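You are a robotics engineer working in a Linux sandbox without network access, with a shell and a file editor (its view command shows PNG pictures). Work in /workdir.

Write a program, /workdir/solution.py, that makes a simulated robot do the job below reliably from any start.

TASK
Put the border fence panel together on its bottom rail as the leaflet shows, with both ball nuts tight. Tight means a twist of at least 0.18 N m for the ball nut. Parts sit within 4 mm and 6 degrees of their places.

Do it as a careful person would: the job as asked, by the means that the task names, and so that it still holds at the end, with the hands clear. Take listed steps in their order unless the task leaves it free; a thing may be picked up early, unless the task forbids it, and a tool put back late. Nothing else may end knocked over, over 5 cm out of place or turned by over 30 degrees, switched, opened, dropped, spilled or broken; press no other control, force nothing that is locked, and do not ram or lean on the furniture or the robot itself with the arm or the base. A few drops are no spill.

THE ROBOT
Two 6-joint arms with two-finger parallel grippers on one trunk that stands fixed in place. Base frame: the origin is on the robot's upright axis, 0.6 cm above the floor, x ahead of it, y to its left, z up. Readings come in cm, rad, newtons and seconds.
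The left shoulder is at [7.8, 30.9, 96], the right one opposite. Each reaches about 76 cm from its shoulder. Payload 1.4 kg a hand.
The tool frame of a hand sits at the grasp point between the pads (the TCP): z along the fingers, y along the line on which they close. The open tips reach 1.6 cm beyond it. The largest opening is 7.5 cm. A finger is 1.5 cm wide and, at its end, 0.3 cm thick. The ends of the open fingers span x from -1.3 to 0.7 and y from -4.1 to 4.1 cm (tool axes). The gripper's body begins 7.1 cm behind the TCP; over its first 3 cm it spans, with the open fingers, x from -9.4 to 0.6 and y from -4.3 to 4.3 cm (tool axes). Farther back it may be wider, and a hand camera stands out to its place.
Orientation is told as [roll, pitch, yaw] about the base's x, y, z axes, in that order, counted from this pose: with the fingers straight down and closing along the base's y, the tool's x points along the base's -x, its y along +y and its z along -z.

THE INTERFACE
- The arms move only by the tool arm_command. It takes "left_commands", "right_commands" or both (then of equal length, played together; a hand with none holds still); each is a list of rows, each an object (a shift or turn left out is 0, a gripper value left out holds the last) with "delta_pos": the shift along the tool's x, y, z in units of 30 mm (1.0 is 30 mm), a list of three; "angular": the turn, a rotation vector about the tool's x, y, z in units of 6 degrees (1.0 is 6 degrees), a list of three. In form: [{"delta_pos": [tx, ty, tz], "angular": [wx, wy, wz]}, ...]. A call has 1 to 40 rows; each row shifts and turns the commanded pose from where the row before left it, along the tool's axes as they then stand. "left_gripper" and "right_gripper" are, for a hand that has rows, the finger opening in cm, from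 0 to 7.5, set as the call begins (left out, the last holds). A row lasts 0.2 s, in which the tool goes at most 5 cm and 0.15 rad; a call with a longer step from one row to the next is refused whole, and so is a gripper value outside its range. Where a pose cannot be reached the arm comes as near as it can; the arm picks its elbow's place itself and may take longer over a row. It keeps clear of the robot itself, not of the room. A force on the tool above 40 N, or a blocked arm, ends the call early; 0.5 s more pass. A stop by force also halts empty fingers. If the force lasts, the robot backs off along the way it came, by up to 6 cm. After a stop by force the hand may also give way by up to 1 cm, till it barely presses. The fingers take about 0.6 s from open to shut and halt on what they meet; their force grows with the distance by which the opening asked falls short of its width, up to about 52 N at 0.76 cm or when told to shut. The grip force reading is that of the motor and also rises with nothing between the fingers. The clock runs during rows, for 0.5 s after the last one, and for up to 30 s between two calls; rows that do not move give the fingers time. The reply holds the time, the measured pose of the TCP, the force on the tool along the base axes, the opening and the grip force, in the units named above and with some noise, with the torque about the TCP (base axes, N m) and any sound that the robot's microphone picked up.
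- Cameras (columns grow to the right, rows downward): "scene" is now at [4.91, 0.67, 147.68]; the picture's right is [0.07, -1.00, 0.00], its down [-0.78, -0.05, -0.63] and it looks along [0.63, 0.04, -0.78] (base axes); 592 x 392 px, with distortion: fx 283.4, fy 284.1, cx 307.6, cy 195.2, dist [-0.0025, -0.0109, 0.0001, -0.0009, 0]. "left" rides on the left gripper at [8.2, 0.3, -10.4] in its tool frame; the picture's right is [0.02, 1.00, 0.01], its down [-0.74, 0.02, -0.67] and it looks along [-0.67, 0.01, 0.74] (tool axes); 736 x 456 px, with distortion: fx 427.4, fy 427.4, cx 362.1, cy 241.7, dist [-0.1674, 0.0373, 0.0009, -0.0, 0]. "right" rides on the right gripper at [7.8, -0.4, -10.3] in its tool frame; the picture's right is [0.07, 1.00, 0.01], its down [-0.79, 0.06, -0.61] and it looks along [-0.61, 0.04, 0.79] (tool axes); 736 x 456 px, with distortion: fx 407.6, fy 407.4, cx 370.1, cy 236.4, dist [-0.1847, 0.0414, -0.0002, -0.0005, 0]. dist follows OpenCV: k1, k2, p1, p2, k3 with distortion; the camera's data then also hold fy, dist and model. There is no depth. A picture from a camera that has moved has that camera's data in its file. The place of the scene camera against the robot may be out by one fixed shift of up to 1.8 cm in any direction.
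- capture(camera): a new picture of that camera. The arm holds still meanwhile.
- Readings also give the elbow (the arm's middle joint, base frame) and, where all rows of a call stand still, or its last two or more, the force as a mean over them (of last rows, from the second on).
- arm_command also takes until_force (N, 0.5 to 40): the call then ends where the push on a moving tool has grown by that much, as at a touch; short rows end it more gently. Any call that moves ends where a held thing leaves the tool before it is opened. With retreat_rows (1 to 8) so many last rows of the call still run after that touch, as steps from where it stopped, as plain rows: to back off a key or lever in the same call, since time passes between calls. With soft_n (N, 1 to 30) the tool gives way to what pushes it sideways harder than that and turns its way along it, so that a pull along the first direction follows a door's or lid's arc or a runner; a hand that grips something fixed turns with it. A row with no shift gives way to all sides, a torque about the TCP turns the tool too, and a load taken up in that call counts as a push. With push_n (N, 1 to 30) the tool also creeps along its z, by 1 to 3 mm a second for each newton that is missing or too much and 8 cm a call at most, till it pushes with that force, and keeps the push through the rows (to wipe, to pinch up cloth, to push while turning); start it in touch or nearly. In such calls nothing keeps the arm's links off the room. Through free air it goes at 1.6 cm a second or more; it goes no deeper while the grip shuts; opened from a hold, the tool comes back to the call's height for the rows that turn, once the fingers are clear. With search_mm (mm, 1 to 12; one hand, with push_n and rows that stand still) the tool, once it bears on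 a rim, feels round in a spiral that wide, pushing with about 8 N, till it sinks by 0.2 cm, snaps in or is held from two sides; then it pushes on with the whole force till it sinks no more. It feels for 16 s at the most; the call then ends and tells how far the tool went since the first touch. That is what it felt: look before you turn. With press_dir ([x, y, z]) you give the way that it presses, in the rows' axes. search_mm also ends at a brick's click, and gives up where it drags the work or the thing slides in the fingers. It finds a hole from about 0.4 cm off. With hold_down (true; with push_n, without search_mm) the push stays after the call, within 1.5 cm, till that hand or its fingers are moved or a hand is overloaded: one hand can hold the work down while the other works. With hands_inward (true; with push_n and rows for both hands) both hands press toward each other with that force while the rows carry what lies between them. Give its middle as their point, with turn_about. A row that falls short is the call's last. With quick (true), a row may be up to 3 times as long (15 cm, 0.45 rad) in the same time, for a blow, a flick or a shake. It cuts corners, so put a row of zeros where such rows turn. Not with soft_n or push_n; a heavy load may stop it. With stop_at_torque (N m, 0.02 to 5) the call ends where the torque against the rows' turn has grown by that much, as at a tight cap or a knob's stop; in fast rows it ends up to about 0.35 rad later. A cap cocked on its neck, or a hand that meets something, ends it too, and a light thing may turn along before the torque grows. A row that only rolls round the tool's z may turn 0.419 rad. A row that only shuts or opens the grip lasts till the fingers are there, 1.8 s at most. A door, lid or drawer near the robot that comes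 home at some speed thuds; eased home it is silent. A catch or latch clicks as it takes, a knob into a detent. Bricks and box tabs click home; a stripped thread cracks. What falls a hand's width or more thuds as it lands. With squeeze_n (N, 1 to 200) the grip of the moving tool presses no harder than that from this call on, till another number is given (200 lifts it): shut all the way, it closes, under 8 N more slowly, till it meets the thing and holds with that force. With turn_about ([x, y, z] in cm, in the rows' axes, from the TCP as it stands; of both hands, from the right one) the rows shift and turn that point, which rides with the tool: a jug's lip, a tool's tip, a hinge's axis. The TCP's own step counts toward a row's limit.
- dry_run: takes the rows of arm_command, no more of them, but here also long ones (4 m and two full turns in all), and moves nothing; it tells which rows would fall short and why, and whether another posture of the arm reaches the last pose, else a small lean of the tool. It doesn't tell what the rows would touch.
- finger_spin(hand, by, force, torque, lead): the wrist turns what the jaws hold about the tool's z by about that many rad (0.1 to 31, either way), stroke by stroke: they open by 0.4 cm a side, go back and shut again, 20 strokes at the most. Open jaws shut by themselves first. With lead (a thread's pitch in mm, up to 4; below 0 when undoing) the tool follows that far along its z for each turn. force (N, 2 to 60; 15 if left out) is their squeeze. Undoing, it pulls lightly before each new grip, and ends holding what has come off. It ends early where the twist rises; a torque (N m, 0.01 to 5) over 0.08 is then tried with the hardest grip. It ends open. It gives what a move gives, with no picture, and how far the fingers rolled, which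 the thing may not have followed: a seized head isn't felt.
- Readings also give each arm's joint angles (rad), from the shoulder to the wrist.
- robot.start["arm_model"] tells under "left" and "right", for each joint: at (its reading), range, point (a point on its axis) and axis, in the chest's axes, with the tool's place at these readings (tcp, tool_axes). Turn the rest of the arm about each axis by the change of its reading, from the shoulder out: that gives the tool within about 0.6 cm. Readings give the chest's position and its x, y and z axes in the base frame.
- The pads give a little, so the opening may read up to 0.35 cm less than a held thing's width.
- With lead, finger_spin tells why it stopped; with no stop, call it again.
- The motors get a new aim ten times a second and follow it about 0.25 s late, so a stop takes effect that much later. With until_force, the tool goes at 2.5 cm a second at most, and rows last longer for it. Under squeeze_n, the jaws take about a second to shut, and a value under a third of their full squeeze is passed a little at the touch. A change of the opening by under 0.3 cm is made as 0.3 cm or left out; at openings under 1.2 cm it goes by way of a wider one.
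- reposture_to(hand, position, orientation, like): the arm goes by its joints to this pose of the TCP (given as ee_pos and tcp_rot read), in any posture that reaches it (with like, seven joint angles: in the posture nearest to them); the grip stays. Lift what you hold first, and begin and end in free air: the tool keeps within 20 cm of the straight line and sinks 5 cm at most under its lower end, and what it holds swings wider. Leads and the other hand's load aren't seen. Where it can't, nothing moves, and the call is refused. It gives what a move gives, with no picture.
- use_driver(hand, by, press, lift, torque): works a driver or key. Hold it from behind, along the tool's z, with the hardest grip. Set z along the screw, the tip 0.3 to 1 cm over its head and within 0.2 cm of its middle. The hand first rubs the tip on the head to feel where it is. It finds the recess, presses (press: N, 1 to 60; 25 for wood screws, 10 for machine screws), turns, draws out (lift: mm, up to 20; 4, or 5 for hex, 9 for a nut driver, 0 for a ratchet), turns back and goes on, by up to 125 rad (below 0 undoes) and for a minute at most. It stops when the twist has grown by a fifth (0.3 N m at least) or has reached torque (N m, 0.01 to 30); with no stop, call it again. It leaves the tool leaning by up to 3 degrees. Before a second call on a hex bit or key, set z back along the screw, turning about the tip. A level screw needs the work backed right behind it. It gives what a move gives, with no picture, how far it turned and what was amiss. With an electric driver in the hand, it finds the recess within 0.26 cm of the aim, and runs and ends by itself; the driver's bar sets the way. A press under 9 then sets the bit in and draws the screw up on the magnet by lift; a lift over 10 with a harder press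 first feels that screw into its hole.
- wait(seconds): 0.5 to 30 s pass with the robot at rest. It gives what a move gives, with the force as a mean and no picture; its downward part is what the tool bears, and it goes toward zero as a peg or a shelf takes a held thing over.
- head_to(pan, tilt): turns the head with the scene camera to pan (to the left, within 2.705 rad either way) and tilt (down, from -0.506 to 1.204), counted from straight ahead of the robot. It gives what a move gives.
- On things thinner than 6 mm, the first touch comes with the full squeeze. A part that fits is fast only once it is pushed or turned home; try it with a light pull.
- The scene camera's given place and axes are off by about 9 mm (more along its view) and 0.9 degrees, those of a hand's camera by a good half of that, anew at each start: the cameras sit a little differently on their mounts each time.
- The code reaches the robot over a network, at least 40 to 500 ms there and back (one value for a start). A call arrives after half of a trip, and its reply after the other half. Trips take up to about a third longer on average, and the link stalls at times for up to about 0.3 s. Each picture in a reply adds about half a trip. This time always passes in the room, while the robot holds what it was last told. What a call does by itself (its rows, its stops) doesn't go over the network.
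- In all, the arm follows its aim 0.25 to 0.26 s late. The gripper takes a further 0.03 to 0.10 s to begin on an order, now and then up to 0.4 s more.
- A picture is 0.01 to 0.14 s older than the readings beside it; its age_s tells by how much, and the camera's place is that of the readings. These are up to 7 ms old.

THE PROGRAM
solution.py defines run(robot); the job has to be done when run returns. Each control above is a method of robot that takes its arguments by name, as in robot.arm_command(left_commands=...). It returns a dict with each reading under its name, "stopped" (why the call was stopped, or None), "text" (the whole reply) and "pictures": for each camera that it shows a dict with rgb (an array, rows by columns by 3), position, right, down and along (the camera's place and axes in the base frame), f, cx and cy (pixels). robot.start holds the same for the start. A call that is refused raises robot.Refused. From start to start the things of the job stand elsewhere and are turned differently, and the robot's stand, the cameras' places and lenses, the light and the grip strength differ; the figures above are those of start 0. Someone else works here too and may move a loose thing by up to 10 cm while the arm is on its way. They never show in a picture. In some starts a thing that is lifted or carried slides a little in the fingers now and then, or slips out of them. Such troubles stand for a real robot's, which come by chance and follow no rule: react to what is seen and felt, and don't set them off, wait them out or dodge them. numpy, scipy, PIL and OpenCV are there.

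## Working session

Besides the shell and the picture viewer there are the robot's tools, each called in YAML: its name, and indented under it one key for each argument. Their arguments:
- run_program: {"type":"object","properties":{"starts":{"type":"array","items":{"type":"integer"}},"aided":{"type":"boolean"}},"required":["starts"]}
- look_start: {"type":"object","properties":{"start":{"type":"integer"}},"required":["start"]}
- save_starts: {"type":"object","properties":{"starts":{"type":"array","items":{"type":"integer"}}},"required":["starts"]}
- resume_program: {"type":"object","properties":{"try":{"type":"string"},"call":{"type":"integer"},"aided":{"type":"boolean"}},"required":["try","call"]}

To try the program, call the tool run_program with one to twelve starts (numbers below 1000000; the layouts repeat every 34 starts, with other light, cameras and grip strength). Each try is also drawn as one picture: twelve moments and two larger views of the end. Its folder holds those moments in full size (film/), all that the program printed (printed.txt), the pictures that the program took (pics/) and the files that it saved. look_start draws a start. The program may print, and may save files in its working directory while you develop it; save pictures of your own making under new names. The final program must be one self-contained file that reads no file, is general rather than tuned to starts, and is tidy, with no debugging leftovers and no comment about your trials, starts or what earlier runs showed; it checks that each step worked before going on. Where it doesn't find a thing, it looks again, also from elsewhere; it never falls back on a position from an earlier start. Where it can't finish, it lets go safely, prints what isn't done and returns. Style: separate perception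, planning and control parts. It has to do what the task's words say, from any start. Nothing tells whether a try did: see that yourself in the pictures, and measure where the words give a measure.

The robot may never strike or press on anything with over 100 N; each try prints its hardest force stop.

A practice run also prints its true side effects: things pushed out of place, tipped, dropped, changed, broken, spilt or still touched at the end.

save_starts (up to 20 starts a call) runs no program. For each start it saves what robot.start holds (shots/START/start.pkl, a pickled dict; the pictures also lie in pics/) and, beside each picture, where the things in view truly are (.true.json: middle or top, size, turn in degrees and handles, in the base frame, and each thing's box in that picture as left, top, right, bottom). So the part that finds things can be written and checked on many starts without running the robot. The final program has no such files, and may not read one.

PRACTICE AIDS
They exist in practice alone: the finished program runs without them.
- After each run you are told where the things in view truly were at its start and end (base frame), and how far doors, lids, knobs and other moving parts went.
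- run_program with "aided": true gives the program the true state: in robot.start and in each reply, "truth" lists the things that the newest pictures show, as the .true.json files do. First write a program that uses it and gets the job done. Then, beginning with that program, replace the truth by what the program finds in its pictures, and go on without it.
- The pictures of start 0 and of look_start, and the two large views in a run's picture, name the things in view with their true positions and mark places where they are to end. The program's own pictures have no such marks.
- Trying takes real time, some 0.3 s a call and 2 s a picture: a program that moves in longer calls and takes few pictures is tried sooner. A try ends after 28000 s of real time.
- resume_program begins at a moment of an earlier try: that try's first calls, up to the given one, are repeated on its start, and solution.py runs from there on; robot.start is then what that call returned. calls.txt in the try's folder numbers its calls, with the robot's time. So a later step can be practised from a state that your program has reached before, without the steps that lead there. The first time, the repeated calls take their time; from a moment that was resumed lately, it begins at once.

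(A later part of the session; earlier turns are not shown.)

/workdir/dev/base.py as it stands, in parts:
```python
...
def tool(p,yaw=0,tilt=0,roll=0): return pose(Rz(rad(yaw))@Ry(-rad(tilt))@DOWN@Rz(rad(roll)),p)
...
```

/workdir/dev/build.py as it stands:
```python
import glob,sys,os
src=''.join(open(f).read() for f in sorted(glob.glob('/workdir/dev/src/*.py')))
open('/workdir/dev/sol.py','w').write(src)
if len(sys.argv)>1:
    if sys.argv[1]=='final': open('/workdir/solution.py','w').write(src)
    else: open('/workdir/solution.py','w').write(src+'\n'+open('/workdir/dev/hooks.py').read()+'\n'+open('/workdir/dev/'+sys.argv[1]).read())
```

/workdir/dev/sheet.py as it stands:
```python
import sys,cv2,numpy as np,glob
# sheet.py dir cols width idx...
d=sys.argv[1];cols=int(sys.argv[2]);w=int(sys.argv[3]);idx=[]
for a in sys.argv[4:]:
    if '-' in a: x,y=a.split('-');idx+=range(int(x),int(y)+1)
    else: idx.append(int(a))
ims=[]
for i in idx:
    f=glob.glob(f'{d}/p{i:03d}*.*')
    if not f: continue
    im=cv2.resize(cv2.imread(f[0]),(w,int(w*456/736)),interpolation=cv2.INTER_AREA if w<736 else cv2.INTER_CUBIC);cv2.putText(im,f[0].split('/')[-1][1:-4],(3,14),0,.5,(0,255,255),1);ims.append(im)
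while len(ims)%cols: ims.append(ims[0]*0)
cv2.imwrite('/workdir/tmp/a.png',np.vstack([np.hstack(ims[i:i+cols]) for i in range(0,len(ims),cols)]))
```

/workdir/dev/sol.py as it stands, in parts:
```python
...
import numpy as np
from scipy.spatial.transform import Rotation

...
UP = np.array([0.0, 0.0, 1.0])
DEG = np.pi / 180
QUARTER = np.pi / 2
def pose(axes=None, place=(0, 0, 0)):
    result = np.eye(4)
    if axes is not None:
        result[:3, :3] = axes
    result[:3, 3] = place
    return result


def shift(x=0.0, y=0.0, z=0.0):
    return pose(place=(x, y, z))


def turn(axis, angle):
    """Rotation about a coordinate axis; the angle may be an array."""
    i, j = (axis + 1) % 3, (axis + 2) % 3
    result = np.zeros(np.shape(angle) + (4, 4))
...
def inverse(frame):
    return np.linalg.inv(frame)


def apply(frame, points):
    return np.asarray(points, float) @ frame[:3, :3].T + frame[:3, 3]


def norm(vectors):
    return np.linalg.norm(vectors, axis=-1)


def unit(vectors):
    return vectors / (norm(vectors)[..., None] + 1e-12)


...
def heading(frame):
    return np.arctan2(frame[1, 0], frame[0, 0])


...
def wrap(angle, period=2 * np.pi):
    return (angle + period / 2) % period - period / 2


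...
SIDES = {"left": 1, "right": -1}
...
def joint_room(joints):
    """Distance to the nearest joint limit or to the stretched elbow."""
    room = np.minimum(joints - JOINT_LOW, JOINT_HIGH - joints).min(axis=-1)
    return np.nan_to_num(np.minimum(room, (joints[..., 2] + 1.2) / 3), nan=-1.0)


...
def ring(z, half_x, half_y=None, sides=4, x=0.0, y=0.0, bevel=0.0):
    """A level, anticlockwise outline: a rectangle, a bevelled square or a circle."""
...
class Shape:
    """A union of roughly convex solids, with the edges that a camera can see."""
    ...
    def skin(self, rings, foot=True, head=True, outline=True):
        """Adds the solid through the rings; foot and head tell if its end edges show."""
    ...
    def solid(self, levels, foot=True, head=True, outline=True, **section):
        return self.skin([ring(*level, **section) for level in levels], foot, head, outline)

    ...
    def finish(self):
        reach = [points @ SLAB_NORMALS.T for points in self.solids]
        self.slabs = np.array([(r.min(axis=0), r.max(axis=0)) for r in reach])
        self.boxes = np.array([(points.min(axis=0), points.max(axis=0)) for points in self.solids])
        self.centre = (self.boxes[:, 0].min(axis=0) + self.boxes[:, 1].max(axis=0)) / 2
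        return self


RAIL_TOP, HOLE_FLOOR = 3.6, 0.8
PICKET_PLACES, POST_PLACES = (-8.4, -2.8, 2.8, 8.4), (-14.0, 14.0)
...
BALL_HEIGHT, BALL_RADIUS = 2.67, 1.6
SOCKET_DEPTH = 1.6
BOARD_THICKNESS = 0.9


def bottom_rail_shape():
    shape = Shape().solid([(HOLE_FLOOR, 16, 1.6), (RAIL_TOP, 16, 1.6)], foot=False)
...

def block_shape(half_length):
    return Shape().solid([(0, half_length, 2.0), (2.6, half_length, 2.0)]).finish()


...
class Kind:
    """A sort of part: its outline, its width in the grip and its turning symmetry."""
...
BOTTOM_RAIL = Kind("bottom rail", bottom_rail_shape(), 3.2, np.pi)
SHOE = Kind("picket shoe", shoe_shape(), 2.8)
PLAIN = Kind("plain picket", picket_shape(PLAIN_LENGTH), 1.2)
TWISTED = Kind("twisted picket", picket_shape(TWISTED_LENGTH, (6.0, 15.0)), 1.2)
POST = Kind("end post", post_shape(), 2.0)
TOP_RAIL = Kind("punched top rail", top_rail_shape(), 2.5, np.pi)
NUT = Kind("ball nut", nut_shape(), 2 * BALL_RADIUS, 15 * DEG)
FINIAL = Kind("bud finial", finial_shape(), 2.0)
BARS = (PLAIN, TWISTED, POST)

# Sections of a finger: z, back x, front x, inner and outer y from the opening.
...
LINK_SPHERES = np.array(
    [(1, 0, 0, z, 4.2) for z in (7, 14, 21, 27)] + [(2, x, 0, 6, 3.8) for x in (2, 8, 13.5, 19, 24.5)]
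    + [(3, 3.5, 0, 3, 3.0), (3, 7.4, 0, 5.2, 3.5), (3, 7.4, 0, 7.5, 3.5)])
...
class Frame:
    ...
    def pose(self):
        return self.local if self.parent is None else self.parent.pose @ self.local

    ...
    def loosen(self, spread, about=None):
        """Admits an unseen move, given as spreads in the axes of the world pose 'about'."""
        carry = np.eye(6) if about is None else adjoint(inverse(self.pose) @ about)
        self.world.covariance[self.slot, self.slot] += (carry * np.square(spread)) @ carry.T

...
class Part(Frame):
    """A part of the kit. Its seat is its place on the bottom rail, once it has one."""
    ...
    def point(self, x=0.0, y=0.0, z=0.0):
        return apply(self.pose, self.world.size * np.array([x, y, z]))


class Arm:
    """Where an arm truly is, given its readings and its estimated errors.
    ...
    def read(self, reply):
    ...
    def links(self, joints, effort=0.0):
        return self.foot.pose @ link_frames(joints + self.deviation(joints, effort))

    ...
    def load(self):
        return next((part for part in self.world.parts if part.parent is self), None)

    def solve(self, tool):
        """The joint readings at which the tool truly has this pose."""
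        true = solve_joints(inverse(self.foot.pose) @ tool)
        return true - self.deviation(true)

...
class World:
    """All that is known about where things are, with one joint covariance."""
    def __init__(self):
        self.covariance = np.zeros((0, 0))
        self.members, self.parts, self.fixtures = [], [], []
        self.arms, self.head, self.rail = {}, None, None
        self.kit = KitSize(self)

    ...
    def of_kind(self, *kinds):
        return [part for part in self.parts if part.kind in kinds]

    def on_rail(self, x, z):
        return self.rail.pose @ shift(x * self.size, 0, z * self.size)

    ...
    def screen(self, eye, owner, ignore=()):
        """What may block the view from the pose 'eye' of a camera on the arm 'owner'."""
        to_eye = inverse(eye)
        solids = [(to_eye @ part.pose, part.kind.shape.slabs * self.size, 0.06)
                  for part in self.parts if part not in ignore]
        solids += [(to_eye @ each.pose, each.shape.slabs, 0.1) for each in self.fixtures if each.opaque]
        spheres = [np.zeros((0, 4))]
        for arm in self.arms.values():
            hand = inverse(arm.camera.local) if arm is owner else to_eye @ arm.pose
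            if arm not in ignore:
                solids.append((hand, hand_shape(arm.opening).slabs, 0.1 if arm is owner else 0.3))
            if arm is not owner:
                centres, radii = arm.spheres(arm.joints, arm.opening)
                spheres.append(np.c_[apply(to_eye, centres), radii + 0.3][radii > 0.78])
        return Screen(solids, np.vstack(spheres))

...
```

View /workdir/tmp/a.png

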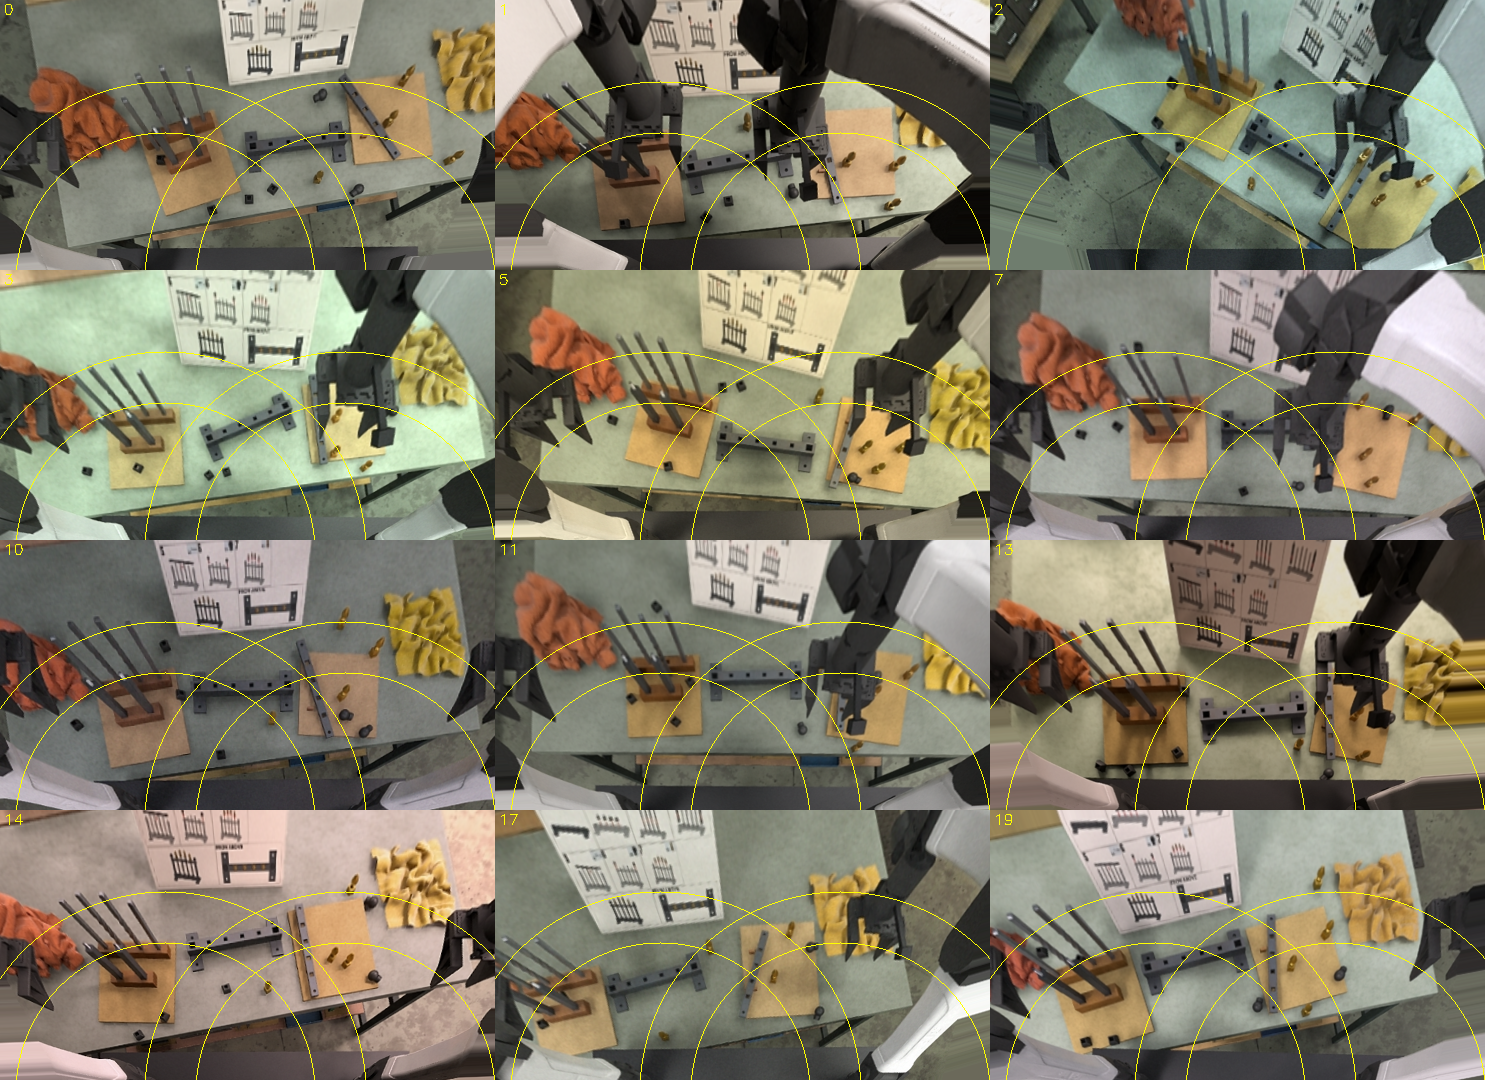

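```bash
cd /workdir/dev && python3 - <<'E'
p='src/10_model.py';s=open(p).read()
s=s.replace('''def block_shape(half_length):
    return Shape().solid([(0, half_length, 2.0), (2.6, half_length, 2.0)]).finish()
''','''def rack_shape():
    """The board with the two blocks in which the bars stand; the pickets' block is toward +y."""
    shape = Shape().solid([(0, 12.5, 13.5), (BOARD_THICKNESS, 12.5, 13.5)], y=-1.7)
    for y, halves in ((0, (7.0, 1.9)), (RACK_DEPTH, (11.6, 1.5))):
        shape.solid([(BOARD_THICKNESS, *halves), (RACK_TOP, *halves)], foot=False, y=y)
    return shape.finish()


def board_shape():
    return Shape().solid([(0, 12.5, 15.0), (BOARD_THICKNESS, 12.5, 15.0)]).finish()


def leaflet_shape():
    """A card that leans back, toward +y, on a strut."""
    return Shape().skin([ring(0, 20.5, 7.0, y=7.0), ring(27.5, 20.5, 0.1, y=9.0)]).finish()
''')
s=s.replace('''BOARD_THICKNESS = 0.9
''','''BOARD_THICKNESS = 0.9
RACK_TOP, RACK_DEPTH = 3.7, 9.5
RACK_POSTS, RACK_PICKETS = (-4.0, 4.0), (-8.7, -2.9, 2.9, 8.7)
''')
s=s.replace('''BARS = (PLAIN, TWISTED, POST)
''','''RACK = Kind("bar rack", rack_shape(), 25.0, 2 * np.pi)
BOARD = Kind("board", board_shape(), 25.0, np.pi)
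LEAFLET = Kind("leaflet", leaflet_shape(), 41.0, 2 * np.pi)
BARS = (PLAIN, TWISTED, POST)
''')
s=s.replace('''def shift(x=0.0, y=0.0, z=0.0):
    return pose(place=(x, y, z))
''','''def shift(x=0.0, y=0.0, z=0.0):
    """A translation; the lengths may be arrays."""
    place = np.stack(np.broadcast_arrays(x, y, z), axis=-1)
    result = np.tile(np.eye(4), place.shape[:-1] + (1, 1))
    result[..., :3, 3] = place
    return result
''')
open(p,'w').write(s)
E
cat > src/50_plan.py <<'E'


# =============================================================================
# Planning: room to move, and paths through it
# =============================================================================

JOINT_LEVERS = np.array([55, 50, 40, 25, 22, 12])
TRAVEL_MARGIN = 2.4
ROBOT_BOXES = [((-20, -42, 70), (14, 42, 90)), ((-12, -12, 90), (7, 12, 155))]


def cargo_spheres(kind, size, in_tool):
    """Rows of x, y, z and radius that cover a part which has this pose in the tool."""
    spheres = []
    for low, high in kind.shape.boxes * size:
        half = (high - low) / 2
        radius = 0.95 * norm(np.sort(half)[:2])
        reach = np.eye(3)[half.argmax()] * max(half.max() - 0.7 * radius, 0)
        for share in np.linspace(-1, 1, int(1.5 * norm(reach) / radius) + 2):
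            spheres.append((*apply(in_tool, (low + high) / 2 + share * reach), radius))
    return np.array(spheres)


class Room:
    """What one arm has to keep clear of. Each box has a factor on the margin that it needs."""

    def __init__(self, world, arm, without=(), partner=True):
        self.arm = arm
        boxes = [(np.eye(4), (-50, -150, 0), (200, 150, world.bench), 0.35)]
        boxes += [(np.eye(4), low, high, 1.5) for low, high in ROBOT_BOXES]
        boxes += [(*box, 0.5) for box in world.clutter]
        for part in world.parts:
            if part not in without and part.parent is not arm:
                for low, high in part.kind.shape.boxes * world.size:
                    is_support = part.kind is BOTTOM_RAIL or (part.kind in (RACK, BOARD) and low[2] == 0)
                    boxes.append((part.pose, low, high, 0.35 if is_support else 1.0))
        frames, lows, highs, cares = (np.array(column, np.float32) for column in zip(*boxes))
        to_local = inverse(frames @ shift(*(lows + highs).T / 2)).astype(np.float32)
        self.to_local, self.halves, self.cares = to_local[:, :3], (highs - lows)[..., None] / 2, cares[:, None]
        self.balls = np.array([(6, 30 * side, 94, 6.0) for side in SIDES.values()])
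        if partner:
            other = world.other(arm)
            self.add_arm(other, other.joints, other.opening)

    def add_arm(self, arm, joints, opening):
        self.balls = np.r_[self.balls, np.column_stack(arm.spheres(joints, opening))]

    def box_distances(self, points):
        """Rows: boxes. Columns: points."""
        local = self.to_local @ np.vstack([points.T, np.ones(len(points))]).astype(np.float32)
        outside = np.maximum(np.abs(local, out=local) - self.halves, 0, out=local)
        return np.sqrt(np.einsum("bin,bin->bn", outside, outside))

    def ease(self, joints, opening, cargo=None, travelling=False):
        """For each row of joint angles, the clearance as a share of the margin that is wanted."""
        if len(joints) > 60:
            return np.concatenate([self.ease(some, opening, cargo, travelling) for some in np.array_split(joints, 2)])
        centres, radii = self.arm.spheres(joints, opening, cargo)
        points, first = centres.reshape(-1, 3), len(LINK_SPHERES)
        sizes = np.tile(radii, len(joints))
        cares = np.maximum(self.cares, 0.8) if travelling else self.cares
        gaps = np.minimum(((self.box_distances(points) - sizes) / cares).min(axis=0),
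                          (cdist(points, self.balls[:, :3]) - self.balls[:, 3]).min(axis=1) / 2 - sizes / 2)
        gaps = gaps.reshape(len(joints), -1)
        own = (norm(centres[:, first:, None] - centres[:, None, :4]) - radii[:4]).min(axis=2) - radii[first:]
        gaps[:, first:] = np.minimum(gaps[:, first:], own)
        if travelling:
            return gaps[:, 2:].min(axis=1) / TRAVEL_MARGIN
        wanted = np.minimum(0.4 + 0.08 * norm(centres[0] - self.arm.links(joints[0])[6, :3, 3]) - 0.04 * opening, 2.0)
        return (gaps / wanted)[:, 2:].min(axis=1)


class PathFinder:
    """Bidirectional random trees in joint space. Long parts are carried nearly level."""

    def __init__(self, world, arm, goal, demand=1.0):
        self.arm, self.room, self.demand = arm, Room(world, arm), demand
        self.ends = np.array([arm.joints, goal])
        self.cargo = self.upright = None
        if arm.load:
            in_tool = arm.load.local
            self.cargo = cargo_spheres(arm.load.kind, world.size, in_tool)
            if arm.load.kind in (*BARS, TOP_RAIL):
                self.upright = in_tool[:3, 2]
                self.most_lean = self.leans(self.ends).max() + 0.4
        self.end_ease = self.room.ease(self.ends, arm.opening, self.cargo, True)
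        self.least_room = min(0.03, joint_room(self.ends).min() - 0.001)

    def leans(self, joints):
        return np.arccos(np.clip(self.arm.links(joints)[:, 6, 2, :3] @ self.upright, -1, 1))

    def allows(self, joints):
        good = joint_room(joints) >= self.least_room
        if self.upright is not None:
            good &= self.leans(joints) < self.most_lean
        if good.any():
            from_ends = norm((joints[good, None] - self.ends) * JOINT_LEVERS)
            needed = np.minimum(1, (self.end_ease - 0.1 + 0.05 * from_ends).min(axis=1))
            ease = self.room.ease(joints[good], self.arm.opening, self.cargo, True)
            good[good] = ease >= np.minimum(needed, needed * self.demand)
        return good

    def advance(self, start, goal):
        """The farthest allowed point on the straight way, and whether that is the goal."""
        way = np.linspace(start, goal, int(norm((goal - start) * JOINT_LEVERS) / 1.5) + 3)
        for first in range(1, len(way), 15):
            good = self.allows(way[first:first + 15])
            if not good.all():
                return way[max(first + good.argmin() - 2, 0)], False
        return goal, True

    def shorten(self, path):
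        for _ in range(2):
            rest = [point for a, b in zip(path, path[1:]) for point in np.linspace(a, b, 4)[1:]]
            path = path[:1]
            while rest:
                index = next((k for k in range(len(rest) - 1, 0, -1) if self.advance(path[-1], rest[k])[1]), 0)
                path, rest = path + [rest[index]], rest[index + 1:]
            path.reverse()
        return path

    def find(self):
        """Joint angles from the present ones to the goal, or None."""
        start, goal = self.ends
        if self.advance(start, goal)[1]:
            return [start, goal]
        random = np.random.default_rng(0)
        samples = start + random.uniform(-0.2, 1.2, (1500, 1)).clip(0, 1) * (goal - start)
        samples += random.normal(0, 1, samples.shape) * random.uniform(3, 22, (len(samples), 1)) / JOINT_LEVERS
        trees = [[[start]], [[goal]]]
        batches = (batch[self.allows(batch)] for batch in np.split(samples, 30))
        for count, sample in enumerate(itertools.islice(itertools.chain.from_iterable(batches), 200)):
            for tree in trees[::-1 if count % 2 else 1]:
                branch = min(tree, key=lambda each: norm((each[-1] - sample) * JOINT_LEVERS))
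                sample, joined = self.advance(branch[-1], sample)
                tree.append(branch + [sample])
            if joined:
                return self.shorten(trees[0][-1] + trees[1][-1][-2::-1])
        return None


def plan_path(world, arm, goal):
    return PathFinder(world, arm, goal).find() or PathFinder(world, arm, goal, 0.5).find()


# =============================================================================
# Planning: grasps, and moves from one place to another
# =============================================================================

TILTS = np.arange(-50, 101, 6) * DEG
FINGERTIP = 1.62

# Where a part may be gripped: x and z on the part, and the drawback of that spot.
GRIP_SPOTS = {
    SHOE: [(0, 0.6, 0)],
    PLAIN: [(0, 18.2, 0.2), (0, 16.5, 0.1), (0, 14.0, 0), (0, 10.5, 0)],
    TWISTED: [(0, 20.2, 0.2), (0, 18.5, 0.1), (0, 16.8, 0)],
    POST: [(0, 14.8, 0.1), (0, 13.0, 0), (0, 10.5, 0)],
    TOP_RAIL: [(x, 0.4, (x / 5) ** 2) for x in (0, -2, 2, -4, 4, -6, 6)],
    NUT: [(0, BALL_HEIGHT, 0)],
    FINIAL: [(0, 1.2, 0)],
}


@dataclass
class Station:
    """A pose of a part, and how far the part moves straight up or down there."""
    pose: np.ndarray
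    rise: float


@dataclass
class Move:
    """One pick and place. The hold is the tool's pose in the part's axes."""
    part: Part
    arm: Arm
    hold: np.ndarray
    target: Station
    cost: float


def grip_opening(world, kind):
    return kind.width * world.size + 1.6


def possible_holds(world, kind, place):
    """Tool poses in the axes of a part that has this pose, and their drawbacks."""
    if kind is NUT:
        across = [turn(Z, yaw)[:3, 1] for yaw in np.arange(0, 360, 15) * DEG]
    else:
        across = [sign * place[:3, axis] for axis in ((Y,) if kind is TOP_RAIL else (X, Y)) for sign in (1, -1)]
    holds, drawbacks = [], []
    for closing, (x, z, drawback) in itertools.product(across, GRIP_SPOTS[kind]):
        if abs(closing[2]) < 0.6:
            spot = apply(place, np.array([x, 0, z]) * world.size)
            height = spot[2] - (place[2, 3] if kind is SHOE else world.support(spot))
            depth = np.clip(FINGERTIP + 0.25 - height, 0.4, 1.3)
            lift = np.maximum((FINGERTIP - depth) * np.cos(TILTS) + 0.45 * np.abs(np.sin(TILTS)) + 0.2 - height, 0)
            front = unit(np.cross(UP, closing))
            upright = pose(np.c_[front, closing, np.cross(front, closing)], spot)
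            holds.append(inverse(place) @ shift(z=lift) @ upright @ turn(Y, -TILTS) @ shift(z=-depth))
            drawbacks.append(drawback + 0.1 * (TILTS - 0.5) ** 2)
    holds, drawbacks = np.concatenate(holds), np.concatenate(drawbacks)
    if kind is NUT:
        askew = np.abs(holds[:, 2, 1])
        return holds[askew < 0.6], (drawbacks + 3 * askew)[askew < 0.6]
    return holds, drawbacks


def standoff(kind, tools):
    """The poses from which the open hand comes to these grasps, and to which it withdraws."""
    if kind in BARS:
        return tools @ shift(z=-4.5)
    return shift(z=2.5 if kind is FINIAL else 1.5) @ tools @ shift(z=-3.0)


class MovePlanner:
    """Chooses the arm, the grasp and, where one move will not do, a stopover for a part."""

    def __init__(self, world, part):
        self.world, self.part, self.kind = world, part, part.kind
        self.rooms = {arm: Room(world, arm, [part], partner=False) for arm in world.arms.values()}

    def costs(self, arm, tools, rises, rough):
        """How awkward it is to work at these tool poses; rough leaves out the obstacles."""
        away = standoff(self.kind, tools)
        above = shift(z=rises) @ tools
        joints = arm.solve(np.stack([tools, away, above, (tools + away) / 2, (tools + above) / 2], axis=1))
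        room = joint_room(joints).min(axis=1)
        costs = np.where(room > 0.015, 2 * np.maximum(1 - room / 0.2, 0) ** 2, np.inf)
        costs += np.nan_to_num(0.5 * joints[:, 0, 4] ** 4)
        for key in range(0 if rough else joints.shape[1]):
            alive = np.isfinite(costs)
            if alive.any():
                ease = self.rooms[arm].ease(joints[alive, key], grip_opening(self.world, self.kind))
                costs[alive] += np.where(ease > 0.3, 3 * np.maximum(1 - ease / 1.3, 0) ** 2, np.inf)
        return costs

    def best_move(self, source, targets, rough=False):
        holds, drawbacks = possible_holds(self.world, self.kind, source.pose)
        places, rises = np.array([each.pose for each in targets]), [each.rise for each in targets]
        moves = []
        for arm in self.rooms:
            first = drawbacks + self.costs(arm, source.pose @ holds, source.rise, rough)
            usable = np.flatnonzero(np.isfinite(first))
            if len(usable):
                tools = (places[:, None] @ holds[usable]).reshape(-1, 4, 4)
                total = self.costs(arm, tools, np.repeat(rises, len(usable)), rough).reshape(len(targets), -1)
                total += first[usable]
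                target, hold = np.unravel_index(total.argmin(), total.shape)
                moves.append(Move(self.part, arm, holds[usable[hold]], targets[target], total[target, hold]))
        return min((move for move in moves if np.isfinite(move.cost)), key=lambda move: move.cost, default=None)
E
python3 - <<'E'
p='src/10_model.py';s=open(p).read()
s=s.replace("from scipy.spatial.transform","from scipy.spatial.distance import cdist\nfrom scipy.spatial.transform")
open(p,'w').write(s)
p='src/30_belief.py';s=open(p).read()
s=s.replace("self.members, self.parts, self.fixtures = [], [], []","self.members, self.parts, self.clutter = [], [], []")
s=s.replace("""        solids += [(to_eye @ each.pose, each.shape.slabs, 0.1) for each in self.fixtures if each.opaque]
""","")
s=s.replace("""        solids = [(to_eye @ part.pose, part.kind.shape.slabs * self.size, 0.06)
                  for part in self.parts if part not in ignore]
""","""        solids = [(to_eye @ part.pose, part.kind.shape.slabs[int(part.kind is RACK):] * self.size, 0.06)
                  for part in self.parts if part not in ignore and part.kind is not BOARD]
""")
s=s.replace('''    def on_rail(self''','''    def support(self, point):
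        """Height of the bench, or of a board on it, under a point."""
        for board in self.of_kind(RACK, BOARD):
            low, high = board.kind.shape.boxes[0, :, :2] * self.size
            local = apply(inverse(board.pose), point)[:2]
            if (low < local).all() and (local < high).all():
                return self.bench + BOARD_THICKNESS * self.size
        return self.bench

    def on_rail(self''')
open(p,'w').write(s)
E
cat > lay.py <<'E'
# world from saved truth, for offline planning tests
import pickle,json,glob
KINDS={k.name:k for k in(BOTTOM_RAIL,SHOE,PLAIN,TWISTED,POST,TOP_RAIL,NUT,FINIAL)}
def saved_truth(st):
    seen={}
    for f in glob.glob(f'/workdir/shots/{st}/pics/*.true.json'):
        for t in json.load(open(f))['things']: seen[(t['name'],tuple(t['centre']))]=t
    return list(seen.values())
def fill_from_truth(w,tr,spread=(.3,.3,.05,.004,.004,.05)):
    r=[t for t in tr if t['name']=='bottom rail'][0];w.kit.value=r['size'][0]/32
    for t in tr:
        yaw=t['yaw']*DEG
        if t is r: yaw=wrap(yaw+QUARTER,np.pi)-QUARTER
        k=KINDS[t['name']]
        p=Part(w,k,shift(*t['centre'])@turn(Z,yaw)@shift(*-k.shape.centre*w.size),spread)
        if t is r: w.rail=p
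        if t['tilt'] or k in BARS: p.loosen([0,0,0,.01+t['tilt']*DEG,.01+t['tilt']*DEG,0])
    pk=w.of_kind(PLAIN,TWISTED);po=w.of_kind(POST);best=None
    for p in po:
      for x in RACK_POSTS:
        for yaw in np.arange(-135,-45,.5)*DEG:
            T=shift(*p.pose[:2,3],w.bench)@turn(Z,yaw)@shift(-x*w.size)
            H=apply(T,np.array([(a,0,0) for a in RACK_POSTS]+[(a,RACK_DEPTH,0) for a in RACK_PICKETS])*w.size)
            c=sum(min(norm(H[:,:2]-b.pose[:2,3]).min(),1)**2 for b in pk+po)
            if best is None or c<best[0]:best=c,T
    Part(w,RACK,best[1],spread)
    Part(w,LEAFLET,w.rail.pose@shift(0,22,0),spread)
def world_of(st):
    s=pickle.load(open(f'/workdir/shots/{st}/start.pkl','rb'));w=World()
    for h in SIDES: w.arms[h]=Arm(w,h,s,s['pictures'][h])
    fill_from_truth(w,saved_truth(st));return w
E
cat > f1.py <<'E'
import sys,time
from sol import *
exec(open('lay.py').read())
def desc(m):
    if m is None: return '--'
    T=m.target.pose@m.hold
    return '%s%d/%.1f'%(m.arm.name[0],np.arccos(-T[2,2])/DEG*(1 if T[2,0]<0 else -1),m.cost)
for st in map(int,sys.argv[1:]):
    w=world_of(st);t0=time.time();o=[]
    jobs=[(SHOE,x,RAIL_TOP,3) for x in PICKET_PLACES]+[(k,x,HOLE_FLOOR,7) for k,x in zip((PLAIN,TWISTED,TWISTED,PLAIN),PICKET_PLACES[::-1])]+[(POST,x,HOLE_FLOOR,5.5) for x in POST_PLACES[::-1]]+[(TOP_RAIL,0,16.8,7.5)]+[(FINIAL,x,.8+L-1.6,4) for x,L in zip((-8.4,8.4,-2.8,2.8),(19.5,19.5,21.5,21.5))]
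    last=None
    for k,x,z,rise in jobs:
        tg=[Station(w.on_rail(x,z)@turn(Z,a),rise) for a in np.arange(0,6.28,k.period)]
        ps=[p for p in w.of_kind(k) if p.seat is None]
        ms=[MovePlanner(w,p).best_move(Station(p.pose,5 if k in BARS else 3),tg) for p in ps]
        m=min(filter(None,ms),key=lambda m:m.cost,default=None)
        p=m.part if m else min(ps,key=lambda p:norm(p.centre-tg[0].pose[:3,3]));d=desc(m)
        if m is None:
            S=Station(p.pose,4);d='['+('p' if MovePlanner(w,p).best_move(S,[S]) else 'X')+('t' if MovePlanner(w,p).best_move(tg[0],tg) else 'X')+']'
        p.local=tg[0].pose;p.seat=1;nm=k.name.split()[-1]
        o.append((' |' +nm[:2]+' ' if nm!=last else '')+d);last=nm
    print(st,'%.0fs'%(time.time()-t0),' '.join(o),flush=True)
E
python3 build.py; export OMP_NUM_THREADS=1 OPENBLAS_NUM_THREADS=1; python3 f1.py $(seq 0 10) > ../tmp/o1 2>&1 & python3 f1.py $(seq 11 21) > ../tmp/o2 2>&1; wait; cat ../tmp/o1 ../tmp/o2
```

```text
0 1s  |sh r16/0.0 r16/0.0 r10/0.1 [Xt]  |pi r70/0.2 l70/0.3 l58/0.2 l46/0.1  |po r52/0.1 l34/0.0  |ra [pt]  |fi r34/0.0 r22/0.0 r28/0.0 r52/0.1
1 1s  |sh l22/0.0 l16/0.0 l16/0.0 [Xt]  |pi l40/0.0 l28/0.0 l22/0.0 l34/0.0  |po l52/0.2 l22/0.0  |ra r52/1.8  |fi r46/0.1 r22/0.0 r40/0.1 [Xt]
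2 1s  |sh l34/0.1 [Xt] l52/0.5 [Xt]  |pi l70/0.5 l70/0.5 l76/1.6 l82/1.1  |po l64/1.0 l58/0.0  |ra r28/0.2  |fi r34/0.0 r22/0.0 r28/0.0 r28/0.0
Traceback (most recent call last):
  File "/workdir/dev/f1.py", line 17, in <module>
    p=m.part if m else min(ps,key=lambda p:norm(p.centre-tg[0].pose[:3,3]));d=desc(m)
                       ~~~^^^^^^^^^^^^^^^^^^^^^^^^^^^^^^^^^^^^^^^^^^^^^^^^^
ValueError: min() iterable argument is empty
11 1s  |sh l28/0.0 l46/0.2 l52/1.3 [Xt]  |pi l58/0.3 l52/0.1 l40/0.0 l40/0.0  |po l64/0.3 l22/0.0  |ra r52/2.1  |fi r46/0.8 r34/0.0 r46/0.1 r40/0.1
12 1s  |sh l28/0.0 r22/0.0 r22/0.0 r46/0.7  |pi r76/0.7 l58/0.1 l46/0.0 l40/0.0  |po r70/0.6 l28/0.0  |ra r28/0.2  |fi r40/0.0 r22/0.0 r28/0.0 [Xt]
13 1s  |sh l22/0.0 l22/0.0 r46/0.8 [Xt]  |pi l40/0.0 l34/0.0 l22/0.0 l34/0.0  |po l52/1.3 l22/0.0  |ra r22/0.2  |fi r34/0.0 r28/0.0 r34/0.0 r16/0.3
14 1s  |sh l22/0.0 l22/0.0 l28/0.0 [Xt]  |pi l52/0.2 l46/0.1 l40/0.0 l40/0.0  |po l64/0.3 l28/0.0  |ra [pt]  |fi l28/0.0 r46/0.1 r52/0.9 r46/1.2
15 1s  |sh l22/0.0 l16/0.0 l40/0.3 [Xt]  |pi l40/0.0 l34/0.0 l22/0.0 l28/0.0  |po r76/0.2 l22/0.0  |ra r46/0.3  |fi r46/0.1 r28/0.0 r40/0.0 [Xt]
16 1s  |sh l22/0.0 l16/0.0 l16/0.0 l34/0.0  |pi l40/0.0 l28/0.0 l22/0.0 l40/0.0  |po l-20/2.1 l22/0.0  |ra r16/0.0  |fi r28/0.0 r22/0.0 r22/0.0 r22/0.0
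17 1s  |sh l16/0.0 l40/4.6 [Xt] [Xt]  |pi l40/0.0 l28/0.0 l22/0.0 l40/0.0  |po l22/0.0 l22/0.0  |ra l16/0.0  |fi l22/0.0 l16/0.0 l16/0.0 l46/0.5
18 1s  |sh l28/0.0 l28/0.0 r46/0.1 l46/0.6  |pi l52/0.1 l52/0.0 l46/0.0 l40/0.0  |po r52/0.1 l28/0.0  |ra r22/0.0  |fi r34/0.0 r22/0.0 r28/0.0 r34/0.0
19 1s  |sh l22/0.0 l16/0.0 l28/0.8 [Xt]  |pi l40/0.0 l22/0.0 l22/0.0 l46/0.0  |po l40/0.0 l28/0.0  |ra l34/0.3  |fi l28/0.0 r52/0.1 [pt] [Xt]
20 1s  |sh l28/0.0 l22/0.0 l46/0.4 [Xt]  |pi l34/0.0 l34/0.0 l28/0.0 l46/0.0  |po l46/0.1 l28/0.0  |ra l46/1.2  |fi [pt] r40/0.0 [pt] r46/0.4
21 1s  |sh l22/0.0 r22/0.0 l52/0.6 [Xt]  |pi r52/0.1 l64/0.4 l52/0.1 l40/0.0  |po r58/0.4 l28/0.0  |ra r16/0.0  |fi r22/0.0 r28/0.0 r34/0.0 r-8/3.6
```

```bash
cd /workdir/dev && sed -i 's/^        ms=\[MovePlanner/        if not ps: continue\n&/' f1.py && cat > f2.py <<'E'
import sys,time
from sol import *
exec(open('lay.py').read())
np.set_printoptions(precision=1,suppress=True)
for st in map(int,sys.argv[1:]):
    w=world_of(st);rack=w.of_kind(RACK)[0]
    for p in w.of_kind(SHOE,FINIAL):
        S=Station(p.pose,3);mp=MovePlanner(w,p);m=mp.best_move(S,[S])
        if m and m.cost<3: continue
        print(st,p.kind.name,p.pose[:2,3],'yaw %.0f'%(wrap(heading(p.pose),QUARTER)/DEG),'rack',apply(inverse(rack.pose),p.centre),'%.0f'%(wrap(heading(p.pose)-heading(rack.pose),QUARTER)/DEG),'rail',apply(inverse(w.rail.pose),p.centre),m and round(m.cost,1))
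        H,_=possible_holds(w,p.kind,p.pose)
        for a in w.arms.values():
            q=a.solve(p.pose@H);r=joint_room(q);ok=r>.015
            if not ok.any(): print('    ',a.name,'no reach %.1f'%norm(p.pose[:2,3]-a.foot.pose[:2,3]));continue
            op=grip_opening(w,p.kind);e=mp.rooms[a].ease(q[ok],op);i=e.argmax();c,rad=a.spheres(q[ok][i],op);D=(mp.rooms[a].box_distances(c)-rad)[:,2:];b,s=np.unravel_index(D.argmin(),D.shape)
            names=['bench','plate','mast']+[x.kind.name+str(j) for x in w.parts if x is not p for j in range(len(x.kind.shape.boxes))]
            print('    ',a.name,'r %.1f'%norm(p.pose[:2,3]-a.foot.pose[:2,3]),ok.sum(),'ease %.2f tilt %.0f'%(e[i],np.arccos(-H[ok][i][2,2])/DEG),names[b],'sphere',s+2,len(rad),'d %.2f'%D.min())
E
export OMP_NUM_THREADS=1 OPENBLAS_NUM_THREADS=1; python3 f1.py $(seq 3 10) > ../tmp/o1 2>&1 & python3 f2.py $(seq 0 21) > ../tmp/o2 2>&1; wait; cat ../tmp/o1 ../tmp/o2
```

```text
3 1s  |sh l22/0.0 l22/0.0 r22/0.0 l46/0.3  |pi l46/0.0 l34/0.0 l28/0.0 l28/0.0  |po r76/1.7 l22/0.0  |ra [pt]  |fi r40/0.0 r34/0.0 r40/0.0
4 1s  |sh l22/0.0 l22/0.0 l-2/0.0 l4/8.0  |pi l22/0.0 l46/0.0 l22/0.0 l34/0.0  |po l-20/0.1 l22/0.0  |ra l34/0.2  |fi l46/0.1 r28/0.0 r40/0.0 r-32/2.2
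5 1s  |sh l16/0.0 l16/0.0 [Xt] [Xt]  |pi l40/0.0 l34/0.0 l28/0.0 l40/0.0  |po l40/1.2 l28/0.0  |ra r22/0.1  |fi r34/0.0 r22/0.0 r28/0.0 [Xt]
6 1s  |sh l-14/0.1 l34/0.2 [Xt] [Xt]  |pi l46/0.1 l40/0.0 l34/0.0 l40/0.0  |po l58/0.2 l28/0.0  |ra r34/0.4  |fi l28/0.0 r22/0.0 r46/0.1 [Xt]
7 1s  |sh l22/0.0 l22/0.0 l34/0.0 l46/2.9  |pi l58/0.2 l52/0.1 l40/0.0 l40/0.0  |po l64/0.8 l28/0.0  |ra r34/0.2  |fi r40/0.0 r22/0.0 r34/0.0 r28/0.1
8 1s  |sh l16/0.0 l16/0.0 l4/0.2 l40/0.6  |pi l34/0.0 l28/0.0 l22/0.0 l40/0.0  |po l46/0.1 l28/0.0  |ra l40/0.9  |fi l40/0.0 r40/0.0 l52/0.3 r46/0.1
9 1s  |sh l22/0.0 l-32/0.4 [Xt] [Xt]  |pi l40/0.0 l28/0.0 l22/0.0 l40/0.0  |po l40/0.1 l28/0.0  |ra r34/0.2  |fi l28/0.0 r22/0.0 r40/0.1 r28/0.0
10 1s  |sh l28/0.0 l22/0.0 l34/0.9 [pt]  |pi l46/0.1 l40/0.0 l34/0.0 l40/0.0  |po l52/0.2 l28/0.0  |ra r46/0.5  |fi l22/0.0 r28/0.0 r46/0.1 r40/0.0
0 bud finial [ 70.7 -47.1] yaw -28 rack [72.8  2.4  3.8] 44 rail [36.2 16.1  3.8] None
     left no reach 100.7
     right r 66.9 10 ease -0.85 tilt 52 bud finial0 sphere 86 87 d -1.23
0 picket shoe [46.5 30.4] yaw -1 rack [-8.4  3.3  1.7] -19 rail [-43.4   0.1   1.7] None
     left r 40.5 50 ease -0.33 tilt 32 bar rack2 sphere 47 87 d -0.20
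     right no reach 72.7
1 picket shoe [41.5 39.5] yaw 1 rack [-3.4  4.3  1.8] -5 rail [-35.2   5.3   1.8] None
     left r 36.7 50 ease -0.90 tilt 26 bar rack2 sphere 55 87 d -0.74
     right no reach 78.0
2 picket shoe [51.9 21.2] yaw 4 rack [ -1.4 -17.    0.8] 33 rail [-33.2 -15.6   0.8] None
     left r 46.7 46 ease -0.64 tilt 52 bench sphere 86 87 d -0.32
     right r 68.8 7 ease -3.70 tilt 70 bench sphere 86 87 d -1.90
2 picket shoe [ 72.  -11.7] yaw -42 rack [17.6 16.5  0.8] -13 rail [-14.8  18.2   0.8] None
     left no reach 78.1
     right r 68.5 8 ease -3.70 tilt 58 bench sphere 86 87 d -1.90
2 picket shoe [71.9 23.3] yaw -34 rack [-12.9  -0.6   1.7] -5 rail [-45.1   0.7   1.7] 3.8
     left r 66.2 10 ease 0.62 tilt 46 bar rack0 sphere 15 87 d 0.15
     right no reach 84.8
4 picket shoe [47.9 46.7] yaw -23 rack [-5.3 16.1  0.8] -30 rail [-31.7  22.5   0.8] 15.9
     left r 45.1 34 ease 0.35 tilt 4 bench sphere 14 87 d 0.28
     right no reach 87.4
5 bud finial [ 54.9 -20.4] yaw -10 rack [44.6 20.5  3. ] 4 rail [14.9 17.3  3. ] None
     left r 70.2 5 ease -3.64 tilt 70 bench sphere 86 87 d -1.90
     right r 49.8 42 ease 0.23 tilt 26 leaflet0 sphere 75 87 d 0.21
5 picket shoe [60.1  4.7] yaw 24 rack [18.9 19.2  0.8] 38 rail [-10.6  19.    0.8] None
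     left r 59.7 22 ease -0.90 tilt 46 leaflet0 sphere 53 87 d -0.93
     right r 64.3 10 ease -0.58 tilt 52 bench sphere 86 87 d -0.30
5 picket shoe [59.7 11. ] yaw 6 rack [12.9 17.3  0.8] 21 rail [-16.8  17.7   0.8] None
     left r 57.0 28 ease -0.35 tilt 14 twisted picket2 sphere 66 87 d -0.40
     right r 67.6 9 ease -3.12 tilt 52 bottom rail0 sphere 86 87 d -1.60
6 picket shoe [42.3 23.4] yaw 21 rack [9.  0.9 1.7] 17 rail [-23.7  -5.3   1.7] None
     left r 36.9 48 ease -0.61 tilt 8 end post0 sphere 84 87 d -0.80
     right r 64.6 16 ease -0.74 tilt 46 end post0 sphere 52 87 d -0.55
6 picket shoe [54.4 34.4] yaw 3 rack [-1.3 13.7  1.7] -0 rail [-35.1   6.4   1.7] None
     left r 48.6 48 ease -0.19 tilt 10 end post0 sphere 86 87 d -0.27
     right no reach 80.6
7 picket shoe [73.1 37.2] yaw 5 rack [-8.9 29.6  0.8] 3 rail [-42.7  26.6   0.8] 5.6
     left r 67.5 10 ease 0.53 tilt 46 bench sphere 14 87 d 0.21
     right no reach 95.0
9 picket shoe [58.4 15.1] yaw 36 rack [26.9 17.2  0.9] 21 rail [-11.   16.7   0.9] 9.8
     left r 54.5 26 ease 0.35 tilt 40 bench sphere 15 87 d 0.19
     right r 69.1 9 ease -1.35 tilt 52 bench sphere 86 87 d -0.69
9 picket shoe [39.5 28.5] yaw -32 rack [9.1 2.4 1.8] 43 rail [-24.7  -2.    1.8] None
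     left r 33.5 49 ease -0.34 tilt 32 bar rack1 sphere 15 87 d -0.15
     right r 67.4 10 ease -0.48 tilt 52 bar rack1 sphere 16 87 d -0.21
10 picket shoe [46.5 22.3] yaw 3 rack [13.9  4.7  1.5] -7 rail [-19.9  -1.1   1.5] 7.5
     left r 41.2 50 ease 0.53 tilt 2 bottom rail0 sphere 34 87 d 0.26
     right r 66.1 15 ease -3.39 tilt 58 bench sphere 86 87 d -1.76
11 picket shoe [77.7 32.4] yaw 43 rack [-1.5 29.7  0.8] 40 rail [-32.   25.5   0.8] None
     left no reach 71.7
     right no reach 95.1
13 picket shoe [21.6 38.6] yaw 38 rack [ -5.8 -16.8   0.9] 36 rail [-41.7 -15.    0.9] None
     left r 17.8 43 ease -0.98 tilt 8 bar rack0 sphere 12 87 d -0.15
     right r 70.4 4 ease -3.70 tilt 70 mast sphere 2 87 d -3.82
14 picket shoe [46.  46.5] yaw -45 rack [-7.8  3.7  1.6] -44 rail [-41.   -1.4   1.6] None
     left r 43.3 46 ease -0.54 tilt 20 bar rack1 sphere 32 87 d -0.24
     right no reach 86.3
15 picket shoe [23.6 35.6] yaw -5 rack [  1.3 -15.9   0.8] -3 rail [-35.3 -17.6   0.8] None
     left r 18.5 44 ease -0.26 tilt 8 end post0 sphere 11 87 d -0.48
     right r 67.9 10 ease -1.32 tilt 46 bar rack0 sphere 19 87 d -0.20
17 picket shoe [27.3 66.2] yaw 24 rack [-9.2 -1.6  1.7] 12 rail [-38.9  -3.5   1.7] None
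     left r 42.0 42 ease 0.22 tilt 26 bar rack0 sphere 12 87 d 0.31
     right no reach 98.5
17 picket shoe [35.8 59.7] yaw 33 rack [-1.1  5.3  1.7] 21 rail [-30.5   3.    1.7] None
     left r 42.1 50 ease -1.16 tilt 28 twisted picket1 sphere 78 87 d -1.83
     right no reach 94.5
17 picket shoe [32.2 67.3] yaw -11 rack [-9.3  3.4  1.7] -23 rail [-38.7   1.5   1.7] 5.7
     left r 45.6 45 ease 0.57 tilt 40 bar rack0 sphere 14 87 d 0.26
     right no reach 100.8
19 bud finial [ 74.6 -21.6] yaw 13 rack [79.5 14.8  3.2] -6 rail [45.4 14.1  3.2] None
     left no reach 85.8
     right r 69.1 9 ease -0.65 tilt 52 bud finial0 sphere 86 87 d -0.95
19 picket shoe [47.6 55.3] yaw -20 rack [-2.  14.3  1.8] -39 rail [-36.    9.4   1.8] None
     left r 48.7 31 ease 0.26 tilt 4 bar rack0 sphere 15 87 d 0.24
     right no reach 94.9
20 picket shoe [26.1 36.2] yaw 26 rack [  1.8 -17.1   0.9] 12 rail [-29.  -18.9   0.9] None
     left r 21.0 46 ease 0.08 tilt 4 bar rack0 sphere 13 87 d 0.04
     right r 69.2 5 ease -3.77 tilt 82 plate sphere 7 87 d -3.80
21 picket shoe [52.3 21.2] yaw 30 rack [-5.3  5.1  1.7] 38 rail [-36.5   1.7   1.7] None
     left r 47.1 31 ease -0.99 tilt 52 end post0 sphere 64 87 d -1.06
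     right r 69.0 9 ease -1.84 tilt 52 end post0 sphere 72 87 d -1.70
```

```bash
cd /workdir && python3 - <<'E'
import pickle
d=pickle.load(open('runs/008_start16/data.pkl','rb'))
print([(i,p['cam']) for i,p in enumerate(d['pics']) if p['tag']=='grip'])
E
python3 dev/sheet.py runs/008_start16 3 520 82-99
```

```text
[(84, 'left'), (85, 'scene'), (86, 'left'), (87, 'scene'), (88, 'scene'), (89, 'scene'), (91, 'left'), (93, 'left'), (95, 'left'), (97, 'left'), (99, 'left'), (101, 'left')]
```

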